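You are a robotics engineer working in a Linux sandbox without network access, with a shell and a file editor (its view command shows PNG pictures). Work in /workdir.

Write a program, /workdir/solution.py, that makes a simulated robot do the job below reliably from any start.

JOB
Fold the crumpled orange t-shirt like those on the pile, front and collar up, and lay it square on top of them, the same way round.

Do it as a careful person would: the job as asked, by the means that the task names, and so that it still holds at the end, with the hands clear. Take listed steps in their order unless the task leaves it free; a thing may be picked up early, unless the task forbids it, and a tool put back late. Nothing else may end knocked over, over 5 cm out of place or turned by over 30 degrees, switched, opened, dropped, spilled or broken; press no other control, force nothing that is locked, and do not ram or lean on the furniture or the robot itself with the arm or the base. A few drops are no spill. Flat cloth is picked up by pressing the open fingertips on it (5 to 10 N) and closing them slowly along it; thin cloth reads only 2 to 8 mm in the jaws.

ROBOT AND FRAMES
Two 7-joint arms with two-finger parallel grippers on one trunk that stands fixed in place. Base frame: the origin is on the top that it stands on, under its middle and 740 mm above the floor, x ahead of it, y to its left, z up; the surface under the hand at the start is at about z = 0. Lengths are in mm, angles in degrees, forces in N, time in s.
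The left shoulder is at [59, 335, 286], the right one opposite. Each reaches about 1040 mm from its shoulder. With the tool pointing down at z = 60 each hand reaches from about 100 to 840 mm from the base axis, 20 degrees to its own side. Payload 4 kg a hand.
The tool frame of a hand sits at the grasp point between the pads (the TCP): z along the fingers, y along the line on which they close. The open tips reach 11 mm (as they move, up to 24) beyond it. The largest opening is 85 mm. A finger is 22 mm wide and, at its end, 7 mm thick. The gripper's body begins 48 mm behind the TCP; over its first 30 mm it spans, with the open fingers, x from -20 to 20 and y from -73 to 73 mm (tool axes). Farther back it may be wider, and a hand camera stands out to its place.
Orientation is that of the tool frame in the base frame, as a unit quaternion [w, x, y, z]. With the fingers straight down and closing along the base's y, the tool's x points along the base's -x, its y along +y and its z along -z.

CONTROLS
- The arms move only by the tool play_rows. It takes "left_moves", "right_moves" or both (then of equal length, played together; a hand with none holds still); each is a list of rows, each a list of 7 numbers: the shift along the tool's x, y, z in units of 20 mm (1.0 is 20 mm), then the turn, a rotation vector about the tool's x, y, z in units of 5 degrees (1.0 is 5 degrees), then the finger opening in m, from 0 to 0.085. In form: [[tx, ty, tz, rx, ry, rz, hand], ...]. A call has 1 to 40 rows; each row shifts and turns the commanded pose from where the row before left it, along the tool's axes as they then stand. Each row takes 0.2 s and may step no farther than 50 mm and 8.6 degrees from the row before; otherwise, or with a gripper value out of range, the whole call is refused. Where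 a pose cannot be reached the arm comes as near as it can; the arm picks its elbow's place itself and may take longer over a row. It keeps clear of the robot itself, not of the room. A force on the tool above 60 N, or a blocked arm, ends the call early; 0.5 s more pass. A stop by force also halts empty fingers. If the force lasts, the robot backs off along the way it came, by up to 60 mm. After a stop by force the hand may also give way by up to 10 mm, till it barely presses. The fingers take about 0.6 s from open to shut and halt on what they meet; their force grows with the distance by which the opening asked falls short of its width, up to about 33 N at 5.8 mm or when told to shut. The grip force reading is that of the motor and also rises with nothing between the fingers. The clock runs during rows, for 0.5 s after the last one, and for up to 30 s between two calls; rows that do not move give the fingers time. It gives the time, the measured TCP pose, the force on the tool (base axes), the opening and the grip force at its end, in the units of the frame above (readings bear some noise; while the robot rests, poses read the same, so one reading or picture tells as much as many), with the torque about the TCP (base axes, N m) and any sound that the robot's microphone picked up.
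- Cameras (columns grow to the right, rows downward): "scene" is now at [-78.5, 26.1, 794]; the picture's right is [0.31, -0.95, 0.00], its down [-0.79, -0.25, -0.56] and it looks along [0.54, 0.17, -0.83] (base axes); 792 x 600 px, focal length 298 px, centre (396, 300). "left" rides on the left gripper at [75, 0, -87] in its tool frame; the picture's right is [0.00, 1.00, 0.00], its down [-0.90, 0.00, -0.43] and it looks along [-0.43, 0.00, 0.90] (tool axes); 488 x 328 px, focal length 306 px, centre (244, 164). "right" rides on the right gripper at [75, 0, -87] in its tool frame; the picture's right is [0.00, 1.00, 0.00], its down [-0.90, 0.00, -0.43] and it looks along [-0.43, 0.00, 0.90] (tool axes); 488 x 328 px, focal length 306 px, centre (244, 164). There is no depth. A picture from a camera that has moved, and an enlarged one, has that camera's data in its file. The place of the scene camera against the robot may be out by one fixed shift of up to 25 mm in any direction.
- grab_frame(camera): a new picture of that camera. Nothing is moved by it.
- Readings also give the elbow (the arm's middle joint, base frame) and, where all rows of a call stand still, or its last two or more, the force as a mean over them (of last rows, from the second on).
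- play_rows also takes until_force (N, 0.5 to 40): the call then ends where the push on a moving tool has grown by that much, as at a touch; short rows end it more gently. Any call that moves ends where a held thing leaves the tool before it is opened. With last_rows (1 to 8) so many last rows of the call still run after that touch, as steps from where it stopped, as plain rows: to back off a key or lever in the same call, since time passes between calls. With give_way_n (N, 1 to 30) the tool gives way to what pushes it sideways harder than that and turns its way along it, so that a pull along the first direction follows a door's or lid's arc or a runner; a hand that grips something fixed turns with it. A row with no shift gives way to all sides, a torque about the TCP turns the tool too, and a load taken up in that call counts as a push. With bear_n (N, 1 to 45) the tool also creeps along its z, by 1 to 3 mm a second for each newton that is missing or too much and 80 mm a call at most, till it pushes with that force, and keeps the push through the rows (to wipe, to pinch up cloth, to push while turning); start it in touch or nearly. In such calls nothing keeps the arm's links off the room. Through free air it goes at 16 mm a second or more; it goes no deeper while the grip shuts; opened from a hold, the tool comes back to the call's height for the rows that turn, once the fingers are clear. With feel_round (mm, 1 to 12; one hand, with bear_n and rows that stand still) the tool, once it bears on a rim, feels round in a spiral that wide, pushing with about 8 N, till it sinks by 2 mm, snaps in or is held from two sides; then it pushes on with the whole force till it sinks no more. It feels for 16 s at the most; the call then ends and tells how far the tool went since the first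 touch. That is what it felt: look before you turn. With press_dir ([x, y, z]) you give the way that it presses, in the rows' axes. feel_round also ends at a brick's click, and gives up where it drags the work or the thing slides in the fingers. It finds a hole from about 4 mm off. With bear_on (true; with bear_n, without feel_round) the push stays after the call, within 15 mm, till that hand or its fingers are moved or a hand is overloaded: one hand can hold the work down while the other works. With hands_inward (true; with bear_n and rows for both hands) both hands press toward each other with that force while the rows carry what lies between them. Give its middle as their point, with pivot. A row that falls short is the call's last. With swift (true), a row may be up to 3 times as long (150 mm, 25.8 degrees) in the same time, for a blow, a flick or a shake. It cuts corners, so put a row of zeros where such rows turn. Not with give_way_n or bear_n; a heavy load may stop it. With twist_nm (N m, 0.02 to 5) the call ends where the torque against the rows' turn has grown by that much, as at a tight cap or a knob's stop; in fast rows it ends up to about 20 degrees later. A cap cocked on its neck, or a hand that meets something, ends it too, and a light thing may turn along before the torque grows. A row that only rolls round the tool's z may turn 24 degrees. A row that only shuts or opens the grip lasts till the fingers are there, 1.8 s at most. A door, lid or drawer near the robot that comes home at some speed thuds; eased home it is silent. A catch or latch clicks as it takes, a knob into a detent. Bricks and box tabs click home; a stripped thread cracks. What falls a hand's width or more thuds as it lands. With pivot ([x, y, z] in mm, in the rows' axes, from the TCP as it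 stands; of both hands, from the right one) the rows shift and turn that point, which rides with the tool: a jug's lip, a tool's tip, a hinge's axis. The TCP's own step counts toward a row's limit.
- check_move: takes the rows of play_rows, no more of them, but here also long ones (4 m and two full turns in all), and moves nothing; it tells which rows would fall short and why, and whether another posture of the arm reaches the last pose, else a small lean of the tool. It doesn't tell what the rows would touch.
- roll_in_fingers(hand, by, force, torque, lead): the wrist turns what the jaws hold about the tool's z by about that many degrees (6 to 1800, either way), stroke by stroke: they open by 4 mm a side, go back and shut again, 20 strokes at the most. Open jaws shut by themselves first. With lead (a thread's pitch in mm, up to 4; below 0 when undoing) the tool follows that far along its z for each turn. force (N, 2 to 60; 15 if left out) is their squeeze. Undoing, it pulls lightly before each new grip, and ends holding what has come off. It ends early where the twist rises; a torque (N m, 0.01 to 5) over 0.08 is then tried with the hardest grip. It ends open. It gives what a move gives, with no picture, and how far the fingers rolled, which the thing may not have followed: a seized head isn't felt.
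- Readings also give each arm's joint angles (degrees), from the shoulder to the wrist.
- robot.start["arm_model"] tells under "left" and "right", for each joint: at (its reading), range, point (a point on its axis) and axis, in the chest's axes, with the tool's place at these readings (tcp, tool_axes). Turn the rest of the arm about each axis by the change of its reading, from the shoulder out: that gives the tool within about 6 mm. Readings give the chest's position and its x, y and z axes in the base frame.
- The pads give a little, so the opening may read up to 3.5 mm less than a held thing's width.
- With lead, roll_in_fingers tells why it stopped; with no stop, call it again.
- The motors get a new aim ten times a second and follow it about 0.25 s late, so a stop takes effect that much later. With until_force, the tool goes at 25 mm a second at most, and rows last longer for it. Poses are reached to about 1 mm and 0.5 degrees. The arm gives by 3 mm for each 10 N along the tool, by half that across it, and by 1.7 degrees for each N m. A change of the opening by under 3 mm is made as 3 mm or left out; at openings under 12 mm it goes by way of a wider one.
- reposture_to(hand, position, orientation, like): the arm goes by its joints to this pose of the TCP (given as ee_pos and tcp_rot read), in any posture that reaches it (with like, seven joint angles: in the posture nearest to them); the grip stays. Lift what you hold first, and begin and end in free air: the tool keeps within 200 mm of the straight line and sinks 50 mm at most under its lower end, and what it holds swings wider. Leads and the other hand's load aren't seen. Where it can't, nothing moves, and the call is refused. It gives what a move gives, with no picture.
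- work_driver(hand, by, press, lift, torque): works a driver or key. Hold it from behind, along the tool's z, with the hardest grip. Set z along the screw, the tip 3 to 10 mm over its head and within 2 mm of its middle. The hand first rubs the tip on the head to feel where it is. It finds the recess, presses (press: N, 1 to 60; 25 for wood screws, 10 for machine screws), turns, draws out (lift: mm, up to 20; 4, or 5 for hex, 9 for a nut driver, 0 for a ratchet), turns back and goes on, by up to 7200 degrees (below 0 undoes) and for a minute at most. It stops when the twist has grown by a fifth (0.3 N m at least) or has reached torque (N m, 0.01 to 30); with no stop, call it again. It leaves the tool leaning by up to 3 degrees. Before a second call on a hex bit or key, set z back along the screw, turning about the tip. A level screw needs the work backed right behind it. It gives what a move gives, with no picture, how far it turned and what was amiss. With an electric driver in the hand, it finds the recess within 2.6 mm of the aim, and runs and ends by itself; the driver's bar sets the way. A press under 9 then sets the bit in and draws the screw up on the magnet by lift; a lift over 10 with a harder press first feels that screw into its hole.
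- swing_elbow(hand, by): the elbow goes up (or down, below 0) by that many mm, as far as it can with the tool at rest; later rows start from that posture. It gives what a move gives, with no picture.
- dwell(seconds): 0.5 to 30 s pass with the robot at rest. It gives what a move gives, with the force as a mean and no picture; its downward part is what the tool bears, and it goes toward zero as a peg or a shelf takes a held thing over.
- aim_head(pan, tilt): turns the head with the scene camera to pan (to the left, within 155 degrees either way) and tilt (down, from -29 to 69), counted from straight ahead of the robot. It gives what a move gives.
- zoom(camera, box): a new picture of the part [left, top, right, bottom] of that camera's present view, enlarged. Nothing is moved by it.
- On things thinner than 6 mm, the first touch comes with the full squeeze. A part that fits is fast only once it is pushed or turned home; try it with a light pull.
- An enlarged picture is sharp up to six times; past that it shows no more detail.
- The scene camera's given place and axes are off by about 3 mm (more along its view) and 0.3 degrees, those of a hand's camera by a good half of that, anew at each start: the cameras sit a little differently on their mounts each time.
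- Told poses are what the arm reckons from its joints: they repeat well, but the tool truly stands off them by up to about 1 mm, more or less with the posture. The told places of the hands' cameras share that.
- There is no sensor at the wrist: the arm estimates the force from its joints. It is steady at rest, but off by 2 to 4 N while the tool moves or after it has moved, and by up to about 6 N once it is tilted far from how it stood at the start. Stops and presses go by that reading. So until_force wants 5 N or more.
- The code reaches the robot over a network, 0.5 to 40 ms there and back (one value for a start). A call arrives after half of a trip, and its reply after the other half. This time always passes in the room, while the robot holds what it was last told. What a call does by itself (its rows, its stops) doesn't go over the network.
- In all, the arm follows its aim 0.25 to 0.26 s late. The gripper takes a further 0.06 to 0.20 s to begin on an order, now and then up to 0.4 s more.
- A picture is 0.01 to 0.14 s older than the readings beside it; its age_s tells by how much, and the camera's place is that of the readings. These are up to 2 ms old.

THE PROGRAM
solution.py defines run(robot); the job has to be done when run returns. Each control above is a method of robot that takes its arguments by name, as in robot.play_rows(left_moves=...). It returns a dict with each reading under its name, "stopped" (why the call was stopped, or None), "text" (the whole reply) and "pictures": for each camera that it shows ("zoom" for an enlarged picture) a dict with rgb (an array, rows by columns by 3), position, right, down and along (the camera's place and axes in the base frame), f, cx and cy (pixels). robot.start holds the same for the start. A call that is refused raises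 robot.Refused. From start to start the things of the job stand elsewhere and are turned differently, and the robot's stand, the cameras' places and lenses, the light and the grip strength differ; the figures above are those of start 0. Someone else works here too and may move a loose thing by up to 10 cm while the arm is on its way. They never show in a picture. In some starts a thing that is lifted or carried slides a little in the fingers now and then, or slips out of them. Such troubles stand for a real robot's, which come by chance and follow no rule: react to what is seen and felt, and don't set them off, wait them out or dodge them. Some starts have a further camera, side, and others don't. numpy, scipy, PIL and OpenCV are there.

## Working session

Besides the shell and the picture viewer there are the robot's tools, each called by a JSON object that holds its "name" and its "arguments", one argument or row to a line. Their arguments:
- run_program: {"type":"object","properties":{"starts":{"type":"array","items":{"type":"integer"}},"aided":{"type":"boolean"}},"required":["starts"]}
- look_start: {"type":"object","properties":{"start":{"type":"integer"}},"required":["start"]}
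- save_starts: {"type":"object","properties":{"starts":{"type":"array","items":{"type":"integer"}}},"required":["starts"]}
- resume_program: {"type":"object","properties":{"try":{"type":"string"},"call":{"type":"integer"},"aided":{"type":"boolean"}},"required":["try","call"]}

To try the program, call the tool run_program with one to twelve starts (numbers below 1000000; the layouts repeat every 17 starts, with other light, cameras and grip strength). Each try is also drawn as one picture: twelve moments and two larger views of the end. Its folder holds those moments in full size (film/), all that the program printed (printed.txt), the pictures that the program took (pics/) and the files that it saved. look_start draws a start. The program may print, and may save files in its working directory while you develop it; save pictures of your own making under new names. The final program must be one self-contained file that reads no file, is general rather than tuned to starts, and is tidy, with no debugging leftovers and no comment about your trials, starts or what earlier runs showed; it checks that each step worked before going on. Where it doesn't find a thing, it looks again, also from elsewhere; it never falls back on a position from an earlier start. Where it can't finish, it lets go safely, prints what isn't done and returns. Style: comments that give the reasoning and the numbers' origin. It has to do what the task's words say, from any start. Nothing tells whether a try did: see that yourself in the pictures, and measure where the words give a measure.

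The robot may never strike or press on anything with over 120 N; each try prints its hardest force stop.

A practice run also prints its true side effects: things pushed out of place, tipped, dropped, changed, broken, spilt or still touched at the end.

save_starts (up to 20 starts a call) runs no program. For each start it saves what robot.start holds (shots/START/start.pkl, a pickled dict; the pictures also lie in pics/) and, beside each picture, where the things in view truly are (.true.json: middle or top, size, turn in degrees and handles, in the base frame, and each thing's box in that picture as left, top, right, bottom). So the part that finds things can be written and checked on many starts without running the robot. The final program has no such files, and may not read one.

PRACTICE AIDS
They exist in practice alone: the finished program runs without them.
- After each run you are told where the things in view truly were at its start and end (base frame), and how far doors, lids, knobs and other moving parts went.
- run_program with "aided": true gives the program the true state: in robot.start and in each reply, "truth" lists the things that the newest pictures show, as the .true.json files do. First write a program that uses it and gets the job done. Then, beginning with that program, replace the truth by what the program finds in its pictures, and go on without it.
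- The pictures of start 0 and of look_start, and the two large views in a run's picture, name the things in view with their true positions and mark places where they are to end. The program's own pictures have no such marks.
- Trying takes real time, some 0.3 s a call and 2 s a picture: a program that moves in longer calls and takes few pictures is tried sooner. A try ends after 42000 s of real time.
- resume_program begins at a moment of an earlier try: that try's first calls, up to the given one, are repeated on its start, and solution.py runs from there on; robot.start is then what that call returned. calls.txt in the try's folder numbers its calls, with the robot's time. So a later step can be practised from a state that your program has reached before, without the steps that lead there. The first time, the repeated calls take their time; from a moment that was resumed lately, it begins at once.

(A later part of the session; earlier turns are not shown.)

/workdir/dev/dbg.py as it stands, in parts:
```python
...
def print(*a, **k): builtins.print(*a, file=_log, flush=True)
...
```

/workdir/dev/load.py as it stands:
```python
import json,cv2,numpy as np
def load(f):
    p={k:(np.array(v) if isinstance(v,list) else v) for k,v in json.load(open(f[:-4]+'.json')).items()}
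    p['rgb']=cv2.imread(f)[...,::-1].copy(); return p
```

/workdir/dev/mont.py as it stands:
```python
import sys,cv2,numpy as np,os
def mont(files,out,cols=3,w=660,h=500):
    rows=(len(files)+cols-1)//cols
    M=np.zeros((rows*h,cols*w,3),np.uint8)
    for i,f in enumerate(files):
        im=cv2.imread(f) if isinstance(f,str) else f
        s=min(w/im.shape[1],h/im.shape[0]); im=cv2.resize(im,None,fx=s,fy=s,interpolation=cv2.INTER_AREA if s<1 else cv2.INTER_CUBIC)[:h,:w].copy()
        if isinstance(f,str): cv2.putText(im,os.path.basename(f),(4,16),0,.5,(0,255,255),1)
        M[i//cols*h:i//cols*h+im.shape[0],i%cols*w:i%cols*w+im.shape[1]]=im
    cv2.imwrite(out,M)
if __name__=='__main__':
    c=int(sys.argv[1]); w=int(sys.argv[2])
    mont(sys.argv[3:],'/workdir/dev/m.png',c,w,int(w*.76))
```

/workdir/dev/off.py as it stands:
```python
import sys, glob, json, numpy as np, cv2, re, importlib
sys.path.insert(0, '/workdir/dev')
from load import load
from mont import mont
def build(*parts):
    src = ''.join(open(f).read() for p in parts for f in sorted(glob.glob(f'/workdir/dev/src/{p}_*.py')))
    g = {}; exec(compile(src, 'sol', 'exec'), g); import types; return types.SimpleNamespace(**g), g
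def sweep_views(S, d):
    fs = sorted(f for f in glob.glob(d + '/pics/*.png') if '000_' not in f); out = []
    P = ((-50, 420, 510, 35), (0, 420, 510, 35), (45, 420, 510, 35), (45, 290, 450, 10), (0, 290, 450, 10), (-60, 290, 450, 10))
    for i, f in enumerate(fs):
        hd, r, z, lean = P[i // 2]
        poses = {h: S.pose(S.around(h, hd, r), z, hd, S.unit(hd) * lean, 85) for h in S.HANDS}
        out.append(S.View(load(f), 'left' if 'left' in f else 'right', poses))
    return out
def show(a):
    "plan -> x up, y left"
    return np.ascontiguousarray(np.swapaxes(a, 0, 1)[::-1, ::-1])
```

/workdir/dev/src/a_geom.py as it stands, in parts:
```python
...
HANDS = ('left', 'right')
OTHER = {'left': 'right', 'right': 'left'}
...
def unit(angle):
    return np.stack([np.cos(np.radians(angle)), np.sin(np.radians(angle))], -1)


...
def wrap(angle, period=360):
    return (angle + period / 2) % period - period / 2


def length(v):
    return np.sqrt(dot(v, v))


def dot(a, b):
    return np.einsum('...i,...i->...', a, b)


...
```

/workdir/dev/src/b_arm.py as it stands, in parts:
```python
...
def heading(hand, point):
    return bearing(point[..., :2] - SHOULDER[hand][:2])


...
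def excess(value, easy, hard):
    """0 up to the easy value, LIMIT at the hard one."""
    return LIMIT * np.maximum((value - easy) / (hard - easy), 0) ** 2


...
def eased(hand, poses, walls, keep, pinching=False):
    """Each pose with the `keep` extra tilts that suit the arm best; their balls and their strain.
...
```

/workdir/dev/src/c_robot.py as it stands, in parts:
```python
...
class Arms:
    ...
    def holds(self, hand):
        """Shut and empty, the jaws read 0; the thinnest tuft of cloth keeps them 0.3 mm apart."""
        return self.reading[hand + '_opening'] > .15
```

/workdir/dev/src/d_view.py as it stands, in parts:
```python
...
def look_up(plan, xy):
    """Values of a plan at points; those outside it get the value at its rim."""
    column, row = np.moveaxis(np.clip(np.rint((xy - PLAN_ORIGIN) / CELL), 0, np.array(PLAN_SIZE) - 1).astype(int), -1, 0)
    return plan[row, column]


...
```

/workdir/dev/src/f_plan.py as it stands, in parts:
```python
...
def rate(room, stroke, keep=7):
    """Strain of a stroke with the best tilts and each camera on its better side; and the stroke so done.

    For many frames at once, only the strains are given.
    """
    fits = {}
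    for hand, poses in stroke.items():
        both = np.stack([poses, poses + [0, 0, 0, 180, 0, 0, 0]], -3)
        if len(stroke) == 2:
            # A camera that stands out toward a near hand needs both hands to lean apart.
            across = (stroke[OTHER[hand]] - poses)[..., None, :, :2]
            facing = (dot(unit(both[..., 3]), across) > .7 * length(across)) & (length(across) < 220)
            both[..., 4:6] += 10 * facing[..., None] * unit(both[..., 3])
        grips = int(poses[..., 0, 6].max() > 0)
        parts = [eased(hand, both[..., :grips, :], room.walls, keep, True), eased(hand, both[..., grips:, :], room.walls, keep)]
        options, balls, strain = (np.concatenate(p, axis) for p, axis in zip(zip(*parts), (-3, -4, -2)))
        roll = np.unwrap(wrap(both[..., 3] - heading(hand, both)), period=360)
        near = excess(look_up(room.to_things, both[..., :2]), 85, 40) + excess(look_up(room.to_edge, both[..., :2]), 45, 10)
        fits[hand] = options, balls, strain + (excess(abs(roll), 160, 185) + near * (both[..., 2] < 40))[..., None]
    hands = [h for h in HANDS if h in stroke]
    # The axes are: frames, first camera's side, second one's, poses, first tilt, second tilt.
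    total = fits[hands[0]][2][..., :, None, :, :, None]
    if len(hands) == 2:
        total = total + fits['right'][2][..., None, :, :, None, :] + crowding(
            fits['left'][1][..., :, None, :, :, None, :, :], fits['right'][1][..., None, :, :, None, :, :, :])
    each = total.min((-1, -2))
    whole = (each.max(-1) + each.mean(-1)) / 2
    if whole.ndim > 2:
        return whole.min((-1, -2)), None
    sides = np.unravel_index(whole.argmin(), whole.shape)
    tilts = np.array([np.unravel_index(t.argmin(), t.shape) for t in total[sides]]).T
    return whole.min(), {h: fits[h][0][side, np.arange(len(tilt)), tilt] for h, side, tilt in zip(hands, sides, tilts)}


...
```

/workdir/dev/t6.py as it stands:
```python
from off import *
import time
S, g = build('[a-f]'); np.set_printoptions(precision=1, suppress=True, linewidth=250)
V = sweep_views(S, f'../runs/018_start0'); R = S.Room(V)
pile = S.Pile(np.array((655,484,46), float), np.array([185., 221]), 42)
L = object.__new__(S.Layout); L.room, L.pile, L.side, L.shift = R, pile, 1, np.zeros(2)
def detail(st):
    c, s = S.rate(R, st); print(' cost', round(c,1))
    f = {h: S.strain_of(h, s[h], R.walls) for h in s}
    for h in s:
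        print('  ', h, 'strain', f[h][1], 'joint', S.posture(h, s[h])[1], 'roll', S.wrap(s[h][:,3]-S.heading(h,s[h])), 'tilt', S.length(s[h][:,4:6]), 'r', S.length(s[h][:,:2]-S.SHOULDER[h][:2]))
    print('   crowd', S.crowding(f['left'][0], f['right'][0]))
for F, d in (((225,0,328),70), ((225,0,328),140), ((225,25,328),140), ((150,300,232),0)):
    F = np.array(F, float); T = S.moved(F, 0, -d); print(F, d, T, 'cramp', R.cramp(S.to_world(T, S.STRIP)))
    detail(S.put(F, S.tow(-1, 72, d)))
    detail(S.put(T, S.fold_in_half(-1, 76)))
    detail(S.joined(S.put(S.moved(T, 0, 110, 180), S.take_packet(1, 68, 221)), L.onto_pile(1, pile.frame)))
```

```bash
cd /workdir/dev; python3 - <<'E'
p='src/f_plan.py'; s=open(p).read()
a=s.index("        if len(stroke) == 2:\n            # A camera"); b=s.index("    hands = [h for h in HANDS if h in stroke]")
s=s[:a]+'''        grips = int(poses[..., 0, 6].max() > 0)
        # Rather than roll the wrist near its stop, a hand twists the tuft that it holds.
        roll = np.unwrap(wrap(both[..., 3] - heading(hand, both)), period=360)
        twist = np.clip(np.clip(roll, -135, 135) - roll, -50, 50) * (np.arange(roll.shape[-1]) >= grips)
        both[..., 3] += twist
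        if len(stroke) == 2:
            # A camera that stands out toward a near hand needs both hands to lean apart.
            across = (stroke[OTHER[hand]] - poses)[..., None, :, :2]
            facing = (dot(unit(both[..., 3]), across) > .7 * length(across)) & (length(across) < 220)
            both[..., 4:6] += 10 * facing[..., None] * unit(both[..., 3])
        parts = [eased(hand, both[..., :grips, :], room.walls, keep, True), eased(hand, both[..., grips:, :], room.walls, keep)]
        options, balls, strain = (np.concatenate(p, axis) for p, axis in zip(zip(*parts), (-3, -4, -2)))
        near = excess(look_up(room.to_things, both[..., :2]), 85, 40) + excess(look_up(room.to_edge, both[..., :2]), 45, 10)
        extra = excess(abs(roll + twist), 160, 185) + (twist / 45) ** 2 + near * (both[..., 2] < 40)
        fits[hand] = options, balls, strain + extra[..., None]
'''+s[b:]
open(p,'w').write(s)
E
time python3 t6.py | grep -A3 "cost" | tail -42; time python3 t5.py
```

```text
   left strain [0.5 0.2 0.2 1.  0.  0.  0.3 0.  0. ] joint [0.2 0.2 0.  1.  0.  0.  0.3 0.  0. ] roll [  42.1   39.4   24.6 -135.  -135.  -135.  -135.  -135.  -135. ] tilt [ 9.5 10.  10.  37.2 25.5 25.5 25.3 20.6 20.9] r [332.6 319.5 271.4 740.2 740.2 725.5 689.8 658.  644.2]
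   right strain [1.5 0.  0.  7.4 5.8 5.4 6.9 2.3 1. ] joint [1.5 0.  0.  7.4 5.8 5.4 6.9 2.3 1. ] roll [ -84.4  -84.7  -85.8 -135.  -135.  -135.  -136.5 -140.5 -142.5] tilt [16.6 18.  18.  59.7 47.2 46.8 45.8 57.2 56.7] r [338.4 358.3 448.  930.5 930.5 931.2 936.3 946.2 952.9]
   crowd [0.8 0.  0.  0.  0.  0.  0.  0.  0. ]
--
 cost 3.6
   left strain [2.3 0.5] joint [2.3 0.5] roll [34.1 51.4] tilt [ 5.  11.9] r [293.2 389.4]
   right strain [0.1 1.2] joint [0.1 1.2] roll [-84.6 -81.7] tilt [14.6 18. ] r [397. 258.]
   crowd [0.1 0.9]
 cost 3.2
   left strain [1.7 0.  0.4] joint [1.7 0.  0.3] roll [-12.2  27.2  51.3] tilt [ 7.2  7.6 12. ] r [244.3 265.2 377.2]
   right strain [0.  0.  0.8] joint [0.  0.  0.8] roll [-86.2 -84.3 -80.6] tilt [15.2 18.  18. ] r [612.7 440.5 268.9]
   crowd [0.6 0.  0. ]
 cost 9.3
   left strain [0.  0.9 0.  1.  0.  0.  0.3 0.  0. ] joint [0.  0.  0.  1.  0.  0.  0.3 0.  0. ] roll [  49.9   47.9   36.5 -135.  -135.  -135.  -135.  -135.  -135. ] tilt [ 9.8 11.1 23.8 37.2 25.5 25.5 25.3 20.6 20.9] r [383.  368.  307.2 740.2 740.2 725.5 689.8 658.  644.2]
   right strain [3.4 0.1 0.  7.4 5.8 5.4 6.9 2.3 1. ] joint [3.4 0.1 0.  7.4 5.8 5.4 6.9 2.3 1. ] roll [ -82.9  -83.4  -85.  -135.  -135.  -135.  -136.5 -140.5 -142.5] tilt [23.8 18.   0.  59.7 47.2 46.8 45.8 57.2 56.7] r [268.8 288.7 378.2 930.5 930.5 931.2 936.3 946.2 952.9]
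   crowd [0.7 0.8 0.  0.  0.  0.  0.  0.  0. ]
--
 cost 4.4
   left strain [0.8 1.3] joint [0.8 1.1] roll [32. 51.] tilt [ 5.7 12. ] r [270.6 364.6]
   right strain [0.4 1. ] joint [0.4 1. ] roll [-86.7 -85.1] tilt [22.4 18. ] r [417.2 277.5]
   crowd [0.  0.9]
 cost 3.6
   left strain [2.1 0.4 1.1] joint [2.1 0.  0.7] roll [-17.9  24.2  50.8] tilt [ 7.2 10.  12. ] r [237.  244.1 352.4]
   right strain [0.  0.  0.7] joint [0.  0.  0.7] roll [-87.5 -86.2 -83.9] tilt [15.2  0.  18. ] r [633.1 460.5 288.1]
   crowd [0.6 0.  0. ]
 cost 9.3
   left strain [1.  1.1 0.  1.  0.  0.  0.3 0.  0. ] joint [0.  0.  0.  1.  0.  0.  0.3 0.  0. ] roll [  49.3   47.1   34.7 -135.  -135.  -135.  -135.  -135.  -135. ] tilt [ 9.8 11.  23.9 37.2 25.5 25.5 25.3 20.6 20.9] r [358.3 343.4 284.1 740.2 740.2 725.5 689.8 658.  644.2]
   right strain [1.9 0.  0.  7.4 5.8 5.4 6.9 2.3 1. ] joint [1.9 0.  0.  7.4 5.8 5.4 6.9 2.3 1. ] roll [ -86.1  -86.3  -87.2 -135.  -135.  -135.  -136.5 -140.5 -142.5] tilt [23.8 18.   0.  59.7 47.2 46.8 45.8 57.2 56.7] r [288.7 308.6 398.5 930.5 930.5 931.2 936.3 946.2 952.9]
   crowd [0.7 0.8 0.  0.  0.  0.  0.  0.  0. ]
--
 cost 14.6
   left strain [13.2  1.7] joint [13.   1.7] roll [-131.5 -131.5] tilt [24.3 22.9] r [156.7 156.7]
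   right strain [4.3 0.4] joint [0.  0.3] roll [148.9 135. ] tilt [ 8.1 15. ] r [560.1 560.1]
   crowd [0. 0.]
 cost 2.1
   left strain [0.  0.  2.3] joint [0.  0.  2.3] roll [77.2 69.8 49. ] tilt [ 9.2  0.  30. ] r [485.5 320.2 168.8]
   right strain [0.1 0.  0. ] joint [0.1 0.  0. ] roll [  8.  -12.6 -30.5] tilt [11.7 10.  15.5] r [480.6 484.6 549. ]
   crowd [0. 0. 0.]
 cost 10.4
   left strain [6.8 0.4 0.  1.  0.  0.  0.3 0.  0. ] joint [6.8 0.4 0.  1.  0.  0.  0.3 0.  0. ] roll [-127.7 -123.8 -112.7 -135.  -135.  -135.  -135.  -135.  -135. ] tilt [33.2 22.2 35.1 37.2 25.5 25.5 25.3 20.6 20.9] r [163.  179.2 258.9 740.2 740.2 725.5 689.8 658.  644.2]
   right strain [6.9 2.  0.  0.  0.  0.  0.  0.  0. ] joint [0. 2. 0. 0. 0. 0. 0. 0. 0.] roll [-29.8 -28.  -19.1  -0.9  -0.9  -2.5  -6.5 -10.5 -12.5] tilt [13.5 24.3 24.7 56.8 56.8 56.5 55.6 54.7 54.2] r [557.8 548.1 512.  930.5 930.5 931.2 936.3 946.2 952.9]
   crowd [1.  0.8 0.  0.  0.  0.  0.  0.  0. ]
0 time 6.0 side 1 shift [0. 0.] 
flat (array([140.,  19., 310.]), np.float64(18.386059947622726)) 
drags {'left': (array([420., 460., 150.]), np.float64(0.1424962206269282)), 'right': (array([154.,  54., 300.]), np.float64(1.0975417129640679))} 
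spread (array([259., 334., 236.]), np.float64(0.21478016248057719), -1)
  cramp 2.0402469635009766 hem 3.329556320544519 sides [[np.float64(0.3), np.float64(5.1)], [np.float64(1.9), np.float64(21.7)]] fin [np.float64(10.8), np.float64(51.2), np.float64(150.2), np.float64(138.9)]
14 time 5.8 side 1 shift [0. 0.] 
flat (array([140.,  19., 310.]), np.float64(14.959194390946626)) 
drags {'left': (array([364., 551., 166.]), np.float64(0.14636731695389932)), 'right': (array([539., 201., 116.]), np.float64(1.3085789990088066))} 
spread (array([231., 299., 234.]), np.float64(0.48876587404740524), -1)
  cramp 2.0402469635009766 hem 3.329556320544519 sides [[np.float64(0.3), np.float64(5.1)], [np.float64(1.9), np.float64(21.7)]] fin [np.float64(7.4), np.float64(50.2), np.float64(149.2), np.float64(138.1)]
2 time 7.2 side -1 shift [  0. 120.] 
flat (array([441., 110., 160.]), np.float64(6.267589762334117)) 
drags {'left': (array([ 560., -135.,   66.]), np.float64(0.09793000405558808)), 'right': (array([ 476., -429.,   26.]), np.float64(0.09375))} 
spread (array([ 210., -289.,  304.]), np.float64(1.5861925217492248), -1)
  cramp 0.04909072816371918 hem 0.5209959668885846 sides [[np.float64(15.5), np.float64(2.4)], [np.float64(17.9), np.float64(0.2)]] fin [np.float64(3.1), np.float64(44.2), np.float64(121.4), np.float64(217.4)]
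9 time 6.4 side -1 shift [  0. 200.] 
flat (array([385., 145., 164.]), np.float64(8.570000843117196)) 
drags {'left': (array([406.,  96., 184.]), np.float64(0.8735613725178519)), 'right': (array([ 441., -464.,   36.]), np.float64(0.09375))} 
spread (array([301., 145., 190.]), np.float64(5.82675093823537), -1)
  cramp 0.0 hem 0.6222071899418248 sides [[np.float64(17.7), np.float64(2.8)], [np.float64(16.4), np.float64(0.3)]] fin [np.float64(4.8), np.float64(29.8), np.float64(118.5), np.float64(211.6)]
real	0m1.528s
user	0m1.970s
sys	0m0.077s

real	0m31.564s
user	0m29.519s
sys	0m4.011s
```

```bash
cd /workdir/dev; cat t3.py ortho.py; ls ../runs/009_start*/pics/*.png | grep -v scene | grep -v 000_ | wc -l; cat ../runs/009_start11/printed.txt | cut -c1-220 | grep -v "^\[" | head -30; ls ../runs/01[0-7]*/pics/*.png | grep -v scene | grep -v 000_
```

```text
from load import load; from ortho import ortho; import cv2, numpy as np, glob, sys
from mont import mont
x0,x1,y0,y1=map(int,sys.argv[1].split(',')); cols=int(sys.argv[2])
ims=[]
for f in sys.argv[3:]:
    im=ortho(load(f),x0,x1,y0,y1,max(x1-x0,y1-y0)/(1950/cols),6,100)[...,::-1].copy(); cv2.putText(im,'/'.join(f.split('/')[-3::2]),(30,28),0,.5,(0,255,255)); ims.append(im)
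mont(ims,'m.png',cols,ims[0].shape[1],ims[0].shape[0])
import numpy as np, cv2, pickle, json
def proj(p,P):
    d=np.asarray(P,float)-p['position']
    z=d@p['along']
    return np.stack([p['cx']+p['f']*(d@p['right'])/z, p['cy']+p['f']*(d@p['down'])/z],-1), z
def ortho(p,x0,x1,y0,y1,s=2,z=0,grid=100):
    xs=np.arange(x1,x0,-s); ys=np.arange(y1,y0,-s)
    X,Y=np.meshgrid(xs,ys,indexing='ij')
    uv,zz=proj(p,np.stack([X,Y,np.full(X.shape,z)],-1))
    uv[zz<10]=-1
    im=cv2.remap(p['rgb'],uv[...,0].astype('f')-.5,uv[...,1].astype('f')-.5,cv2.INTER_LINEAR)
    if grid:
        for x in range(int(np.ceil(x0/grid))*grid,x1,grid):
            r=int((x1-x)/s); im[r%len(im),::4]=(255,255,0); cv2.putText(im,str(x),(2,r),0,.4,(255,255,0))
        for y in range(int(np.ceil(y0/grid))*grid,y1,grid):
            c=int((y1-y)/s); im[::4,c%im.shape[1]]=(255,255,0); cv2.putText(im,str(y),(c,12),0,.4,(255,255,0))
    return im
if __name__=='__main__':
    o=[]
    for k in (0,2):
        s=pickle.load(open(f'shots/{k}/start.pkl','rb'))
        o.append(ortho(s['pictures']['scene'],-600,1100,-1000,1100,2))
    cv2.imwrite('dev/o.png',np.hstack(o)[...,::-1])
54
V 0
   own [[418, -88, 3], [384, -53, 16], [377, 91, 1], [306, 4, 1]] neck [350.0, 202.0, 28.0] open 0.27 top 60.0
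dist [276. 235.  93. 181.] take 0
   own [[348, -322, 31], [280, -168, 2], [253, 40, 2], [274, -37, 2]] neck [403.0, 94.0, 9.0] open 0.34 top 43.0
dist [  3. 167. 373. 293.] take 2
held {'right': 0, 'left': 2} span 378.80013199575313
   own [[270, -259, 413], [205, -128, 169], [269, 121, 409], [264, 4, 326]] neck [291.0, 95.0, 178.0] open 0.22 top 420.0
   own [[544, -265, 20], [308, -110, 12], [563, 122, 21], [221, -154, 7]] neck [347.0, 76.0, 2.0] open 0.54 top 42.0
held {'left': 2, 'right': 3} span 466.1009118206057
   own [[251, -202, 94], [289, 92, 112], [271, 164, 425], [272, -303, 408]] neck [226.0, -58.0, 406.0] open 0.2 top 437.0
   own [[243, -187, 13], [291, 118, 11], [583, 169, 19], [556, -296, 4]] neck [492.0, -68.0, 13.0] open 0.73 top 27.0
../runs/010_start11/pics/050_right.png
../runs/010_start11/pics/055_left.png
../runs/010_start11/pics/061_right.png
../runs/010_start11/pics/063_zoom.png
../runs/011_start11/pics/051_right.png
../runs/011_start11/pics/056_left.png
../runs/011_start11/pics/062_right.png
../runs/011_start11/pics/064_zoom.png
../runs/011_start11/pics/072_right.png
../runs/011_start11/pics/074_zoom.png
../runs/011_start11/pics/082_right.png
../runs/011_start11/pics/084_zoom.png
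../runs/012_start11/pics/051_right.png
../runs/012_start11/pics/060_right.png
../runs/012_start11/pics/062_zoom.png
../runs/012_start11/pics/067_left.png
../runs/012_start11/pics/068_right.png
../runs/012_start11/pics/071_right.png
../runs/012_start11/pics/073_zoom.png
../runs/012_start11/pics/078_right.png
../runs/012_start11/pics/079_left.png
../runs/012_start11/pics/082_right.png
../runs/012_start11/pics/084_zoom.png
../runs/012_start11/pics/089_left.png
../runs/012_start11/pics/090_right.png
../runs/012_start11/pics/093_right.png
../runs/012_start11/pics/095_zoom.png
../runs/012_start11/pics/100_left.png
../runs/012_start11/pics/106_right.png
../runs/012_start11/pics/109_right.png
../runs/012_start11/pics/110_zoom.png
../runs/013_start11/pics/098_zoom.png
../runs/013_start11/pics/099_zoom.png
../runs/013_start11/pics/106_left.png
../runs/013_start11/pics/109_left.png
../runs/013_start11/pics/110_right.png
../runs/013_start11/pics/114_right.png
../runs/013_start11/pics/115_zoom.png
../runs/014_start11/pics/087_zoom.png
../runs/014_start11/pics/088_zoom.png
../runs/014_start11/pics/093_left.png
../runs/014_start11/pics/094_right.png
../runs/014_start11/pics/098_right.png
../runs/014_start11/pics/100_zoom.png
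../runs/014_start11/pics/106_left.png
../runs/014_start11/pics/107_right.png
../runs/014_start11/pics/110_left.png
../runs/014_start11/pics/111_right.png
../runs/014_start11/pics/116_right.png
../runs/014_start11/pics/118_zoom.png
../runs/014_start11/pics/127_left.png
../runs/014_start11/pics/128_right.png
../runs/014_start11/pics/131_left.png
../runs/014_start11/pics/132_right.png
../runs/014_start11/pics/137_right.png
../runs/014_start11/pics/138_zoom.png
../runs/015_start11/pics/102_zoom.png
../runs/015_start11/pics/103_zoom.png
../runs/015_start11/pics/106_left.png
../runs/015_start11/pics/107_right.png
../runs/016_start11/pics/103_zoom.png
../runs/016_start11/pics/104_zoom.png
../runs/016_start11/pics/106_left.png
../runs/016_start11/pics/107_right.png
../runs/016_start11/pics/110_left.png
../runs/016_start11/pics/111_right.png
../runs/016_start11/pics/114_left.png
../runs/016_start11/pics/115_right.png
../runs/016_start11/pics/118_left.png
../runs/016_start11/pics/119_right.png
../runs/016_start11/pics/122_left.png
../runs/016_start11/pics/123_right.png
../runs/016_start11/pics/128_right.png
../runs/016_start11/pics/130_zoom.png
../runs/017_start11/pics/088_zoom.png
../runs/017_start11/pics/089_zoom.png
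../runs/017_start11/pics/091_left.png
../runs/017_start11/pics/092_right.png
../runs/017_start11/pics/095_left.png
../runs/017_start11/pics/096_right.png
../runs/017_start11/pics/100_left.png
../runs/017_start11/pics/101_right.png
../runs/017_start11/pics/106_right.png
../runs/017_start11/pics/108_zoom.png
../runs/017_start11/pics/110_left.png
../runs/017_start11/pics/111_right.png
../runs/017_start11/pics/113_left.png
../runs/017_start11/pics/114_right.png
../runs/017_start11/pics/119_left.png
../runs/017_start11/pics/120_right.png
../runs/017_start11/pics/123_left.png
../runs/017_start11/pics/124_right.png
../runs/017_start11/pics/129_right.png
../runs/017_start11/pics/131_zoom.png
```

```bash
cd /workdir/dev; F=""; for d in ../runs/009_start*; do F="$F $(ls $d/pics/*.png | grep -v scene | grep -v 000_ | sed -n '1p;2p;4p;6p')"; done; python3 t3.py 0,800,-480,320 8 $F; for d in ../runs/009_start*; do echo $d; grep held $d/printed.txt | tr '\n' ' '; done
```

```text
../runs/009_start11
held {'right': 0, 'left': 2} span 378.80013199575313 held {'left': 2, 'right': 3} span 466.1009118206057 ../runs/009_start2
held {'right': 0, 'left': 2} span 379.7002633657238 held {'left': 2, 'right': 3} span 431.5052027496308 ../runs/009_start26
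held {'right': 0, 'left': 2} span 377.6066207046693 held {'left': 2, 'right': 3} span 476.10105019837965 ../runs/009_start28
held {'right': 0, 'left': 2} span 377.90001323101325 held {'left': 2, 'right': 3} span 438.4008211671141 ../runs/009_start36
held {'right': 0, 'left': 2} span 379.80068457020974 held {'left': 2, 'right': 3} span 452.70223105259817 ../runs/009_start43
held {'right': 0, 'left': 2} span 378.0032407268488 held {'left': 2, 'right': 3} span 152.36187187088507 ../runs/009_start45
held {'right': 0, 'left': 2} span 380.90378050106034 held {'left': 2, 'right': 3} span 433.4011305938183 ../runs/009_start53
held {'right': 0, 'left': 2} span 380.9044630875306 held {'left': 2, 'right': 3} span 413.22187744600353 ../runs/009_start9
held {'right': 0, 'left': 2} span 380.50052562381563 held {'left': 2, 'right': 3} span 478.80052213839537 
```

View /workdir/dev/m.png

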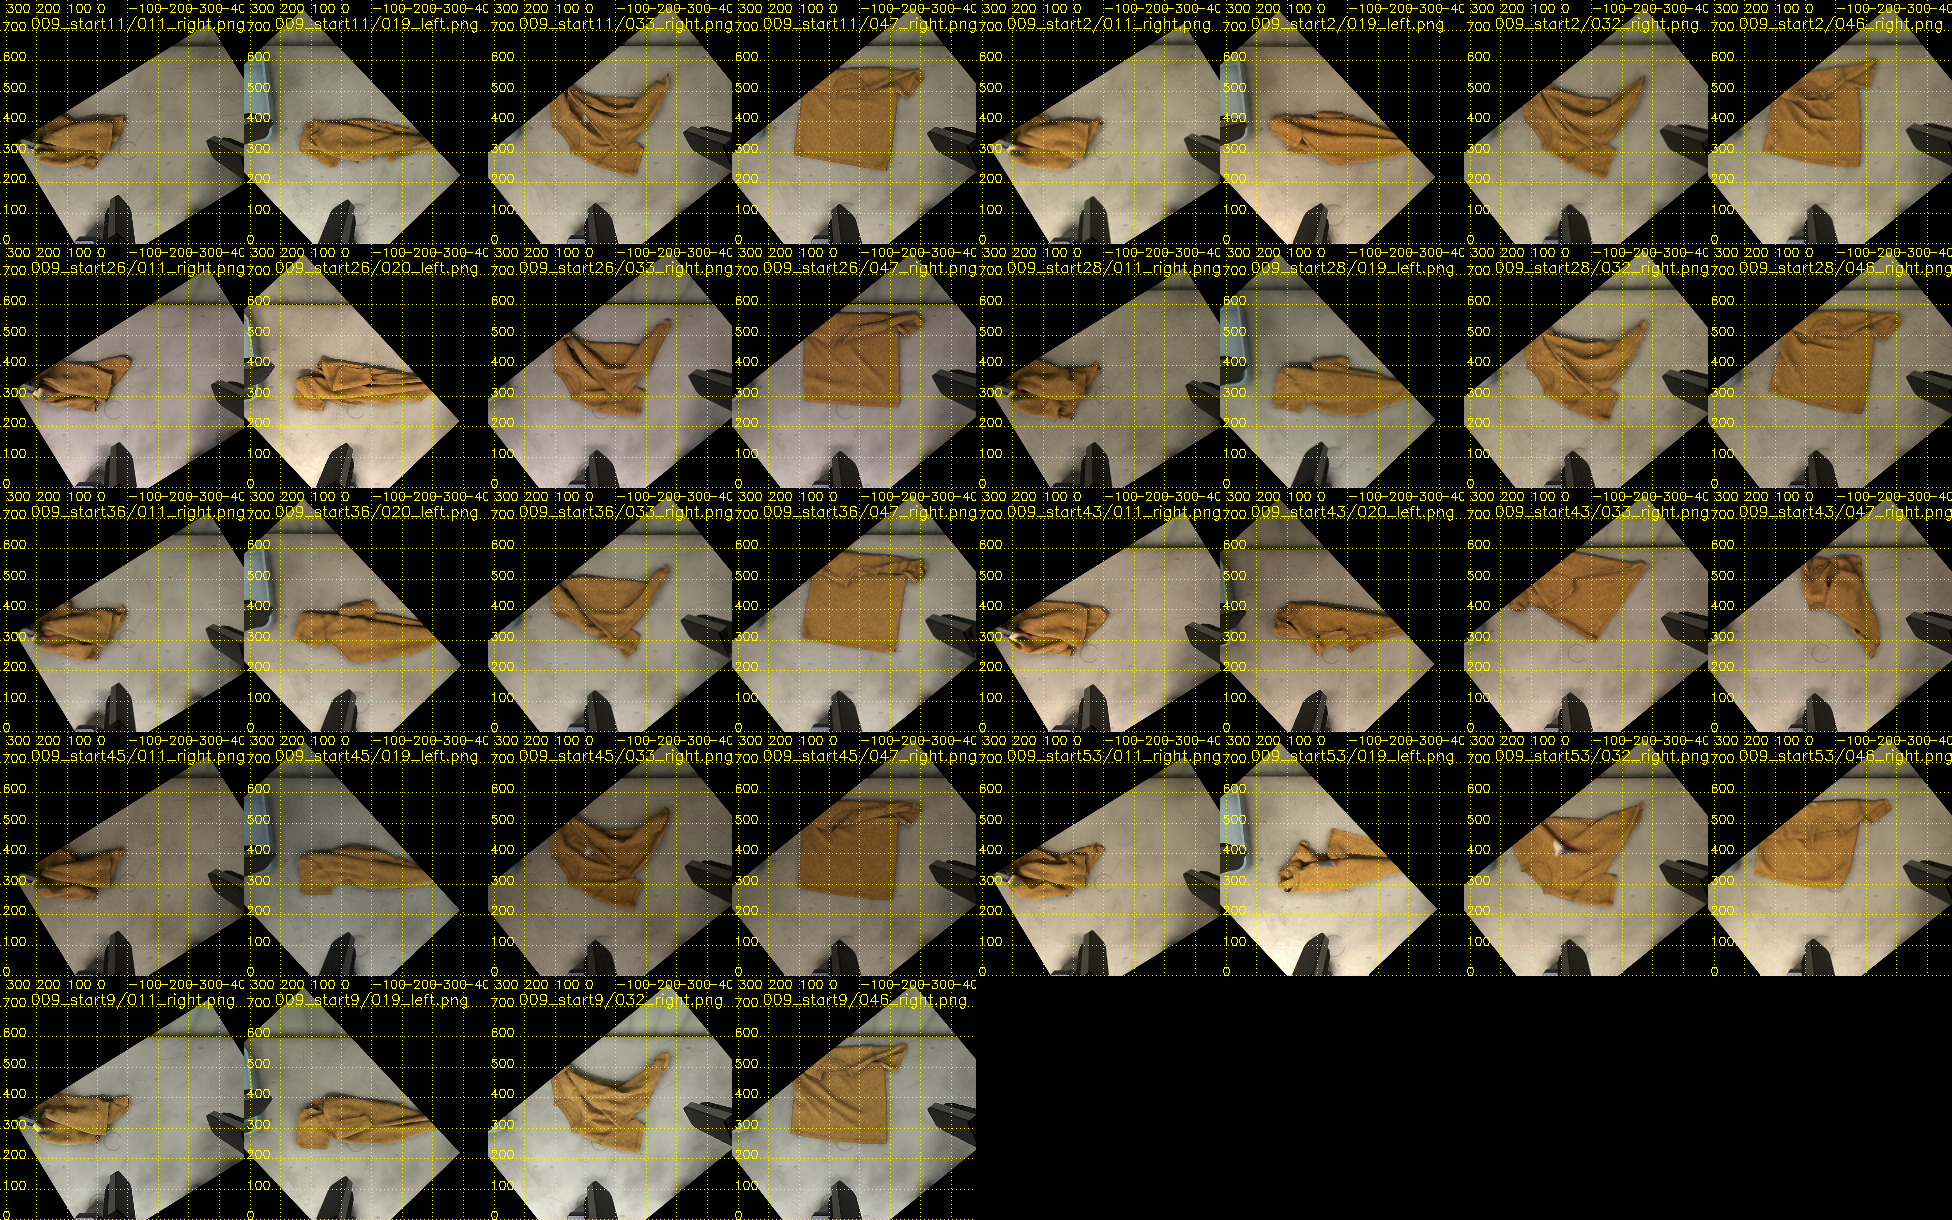

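```bash
cd /workdir/dev; python3 - <<'E'
import pickle, glob
s=pickle.load(open('../shots/2/start.pkl','rb'))
for h in ('left','right'):
    m=s['arm_model'][h]; print(h, [(j['range']) for j in (m['joints'] if isinstance(m,dict) and 'joints' in m else m)] if True else m)
print(sorted((round(pickle.load(open(f,'rb'))['pictures']['left']['f']), pickle.load(open(f,'rb'))['pictures']['left']['rgb'].shape[:2]) for f in glob.glob('../shots/*/start.pkl'))[::4])
import json
print(json.dumps(json.load(open(glob.glob('../shots/2/pics/*scene*.true.json')[0])))[:2500])
E
python3 t3.py 50,750,-400,300 4 ../runs/012_start11/pics/*zoom.png ../runs/010_start11/pics/*zoom.png ../runs/011_start11/pics/*zoom.png ../runs/014_start11/pics/138_zoom.png ../runs/017_start11/pics/1*zoom.png
```

```text
Traceback (most recent call last):
  File "<stdin>", line 4, in <module>
TypeError: string indices must be integers, not 'str'
```

View /workdir/dev/m.png

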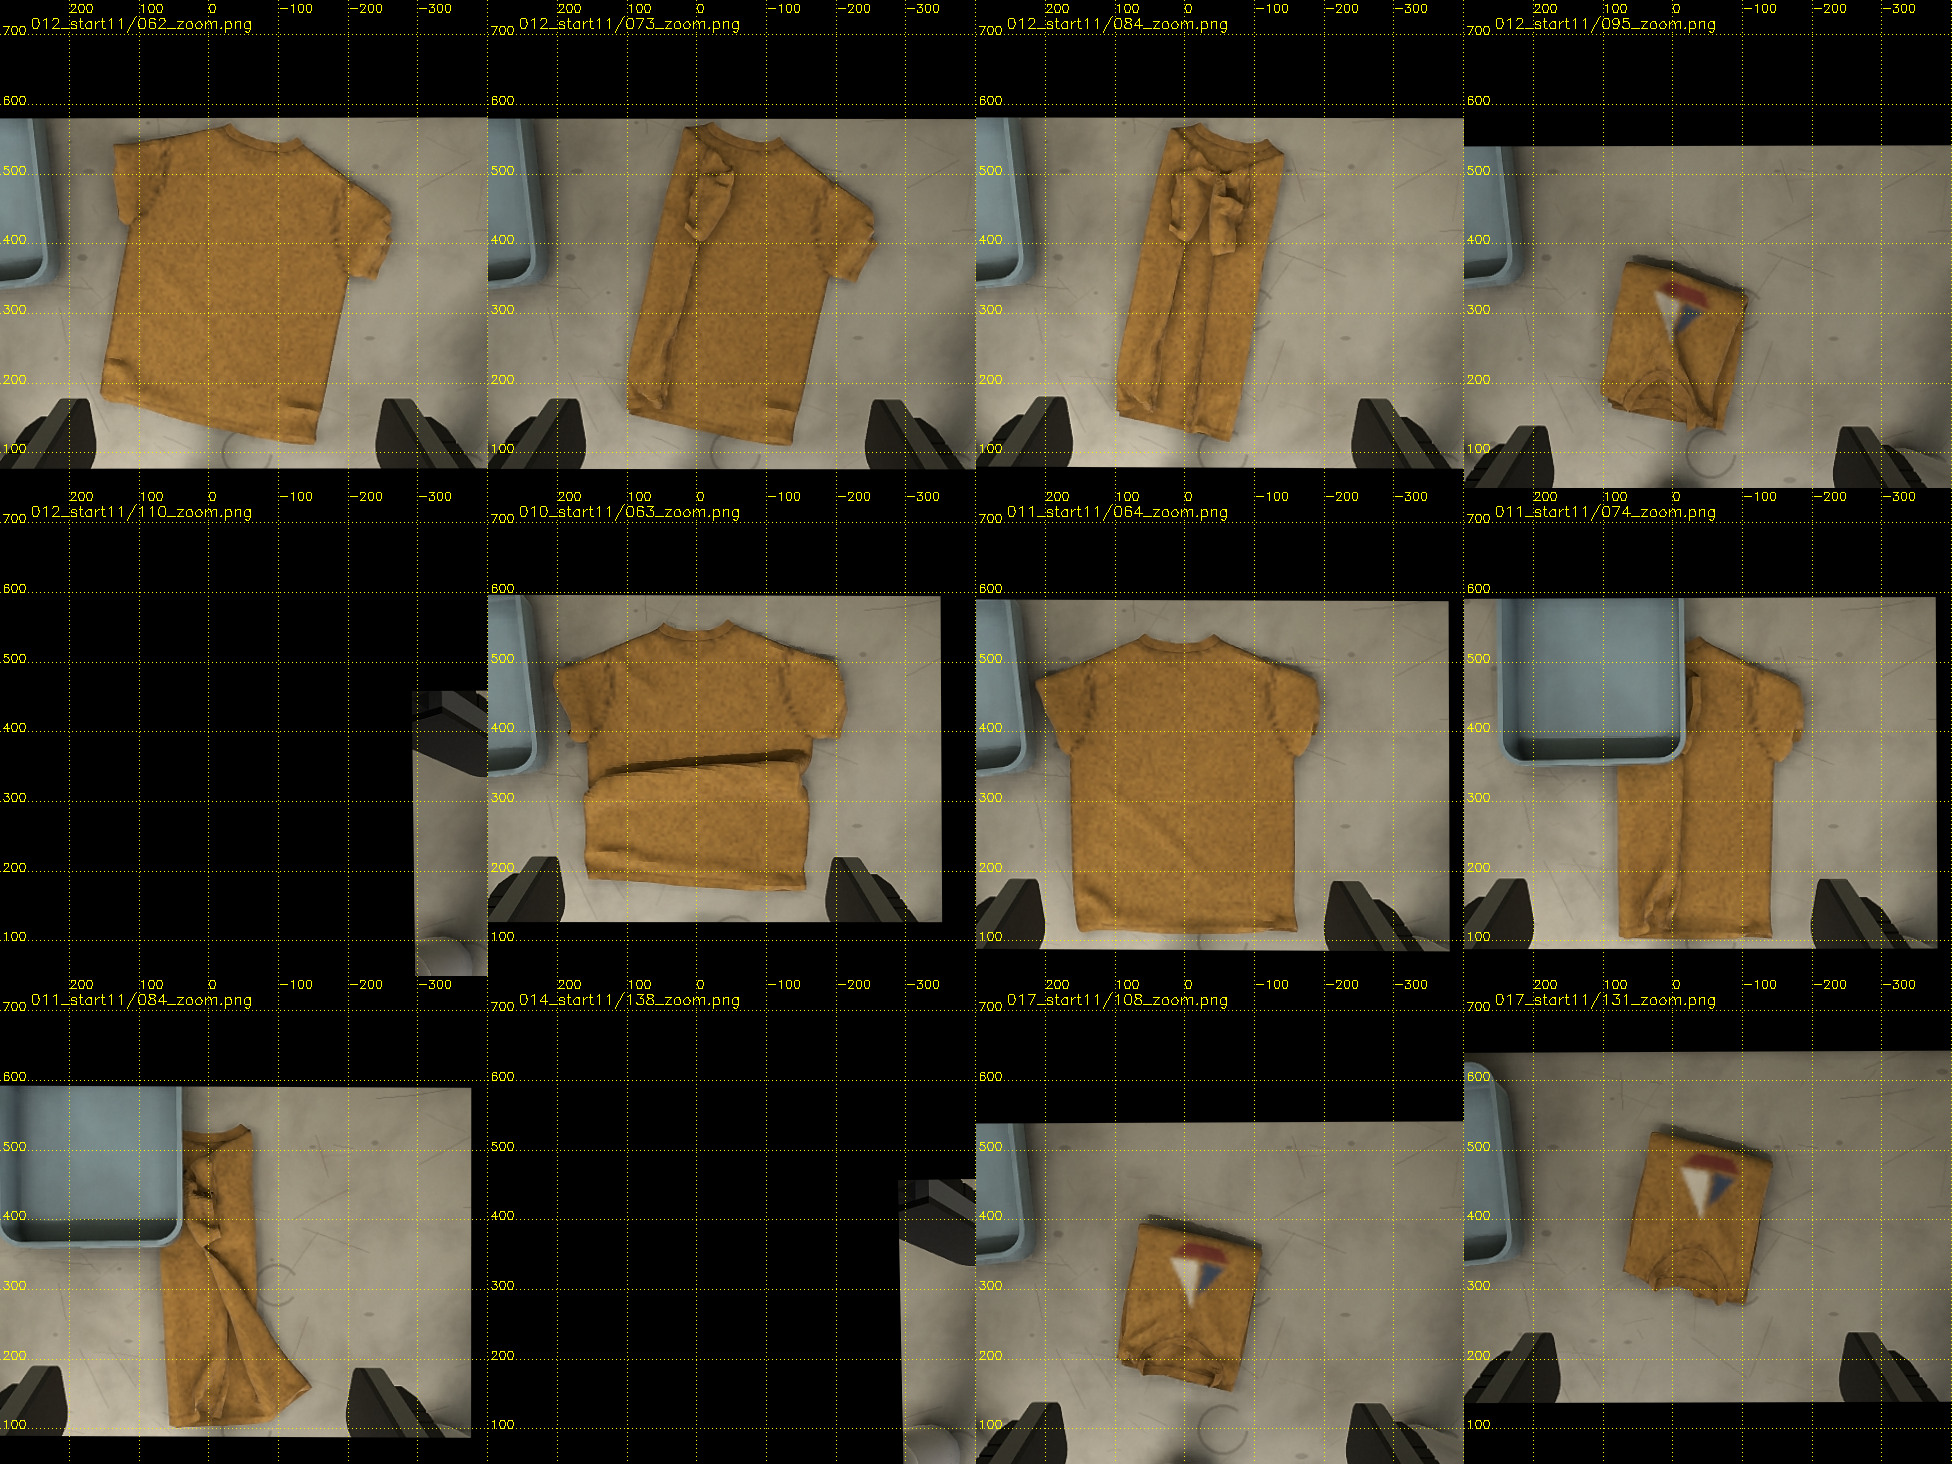

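```bash
cd /workdir/dev; python3 - <<'E'
import pickle, glob
s=pickle.load(open('../shots/2/start.pkl','rb'))
m=s['arm_model']; print(str(m)[:900])
print(sorted((round(pickle.load(open(f,'rb'))['pictures']['left']['f']), pickle.load(open(f,'rb'))['pictures']['left']['rgb'].shape[:2]) for f in glob.glob('../shots/*/start.pkl'))[::4])
import json
print(json.dumps(json.load(open(glob.glob('../shots/2/pics/*scene*.true.json')[0])))[:2500])
E
grep -o "'range': [^]]*]" <<< "$(python3 -c "
import pickle; print(pickle.load(open('../shots/2/start.pkl','rb'))['arm_model'])")"
```

```text
{'left': {'at': [33.5, 44.87, -11.06, 44.07, 7.79, 91.68, 138.89], 'range': [[-175.0, 175.0], [-126.0, 126.0], [-175.0, 175.0], [2.0, 145.0], [-175.0, 175.0], [-117.0, 117.0], [-175.0, 175.0]], 'point': [[60.0, 330.0, -128.3], [63.0, 334.5, 0.0], [190.3, 257.9, 149.1], [309.9, 171.2, 299.1], [462.5, 29.3, 305.7], [542.1, -40.5, 308.6], [541.8, -40.4, 141.1]], 'axis': [[0.0, 0.0, -1.0], [0.5519, 0.8339, 0.0], [0.5883, -0.3894, 0.7087], [0.655, 0.7434, -0.1353], [0.7525, -0.658, 0.0275], [0.6583, 0.7528, 0.0002], [-0.0013, 0.0014, -1.0]], 'slides': [False, False, False, False, False, False, False], 'tcp': [541.6, -40.2, -0.9], 'tool_axes': [[-1.0, 0.001, 0.0013], [0.001, 1.0, 0.0014], [-0.0013, 0.0014, -1.0]]}, 'right': {'at': [8.35, 20.33, 50.41, 78.69, -15.54, 87.98, -139.23], 'range': [[-175.0, 175.0], [-126.0, 126.0], [-175.0, 175.0], [2.0, 145.0], [-175.0, 175.0], [-117.0, 117.0], [-1
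[(306, (328, 488)), (306, (328, 488)), (306, (328, 488)), (306, (328, 488)), (306, (328, 488)), (306, (328, 488)), (306, (328, 488)), (306, (328, 488)), (306, (328, 488)), (306, (328, 488)), (306, (328, 488)), (306, (328, 488)), (306, (328, 488)), (306, (328, 488)), (306, (328, 488)), (306, (328, 488)), (306, (328, 488)), (306, (328, 488))]
{"time_s": 0.0, "things": [{"name": "small t-shirt", "centre": [160.0, -136.0, 24.0], "corners": [[262.0, -151.0, 21.0], [195.0, -20.0, 27.0], [43.0, -105.0, 3.0], [177.0, -262.0, 6.0]], "top_z": 68.0, "own_corners": [[168.0, -70.0, 1.0], [81.0, -137.0, 1.0], [210.0, -177.0, 1.0], [107.0, -122.0, 11.0]], "lies_open": 0.22, "neck": [200.0, -129.0, 2.0], "box": [367, 257, 471, 352]}]}
'range': [[-175.0, 175.0]
'range': [[-175.0, 175.0]
```

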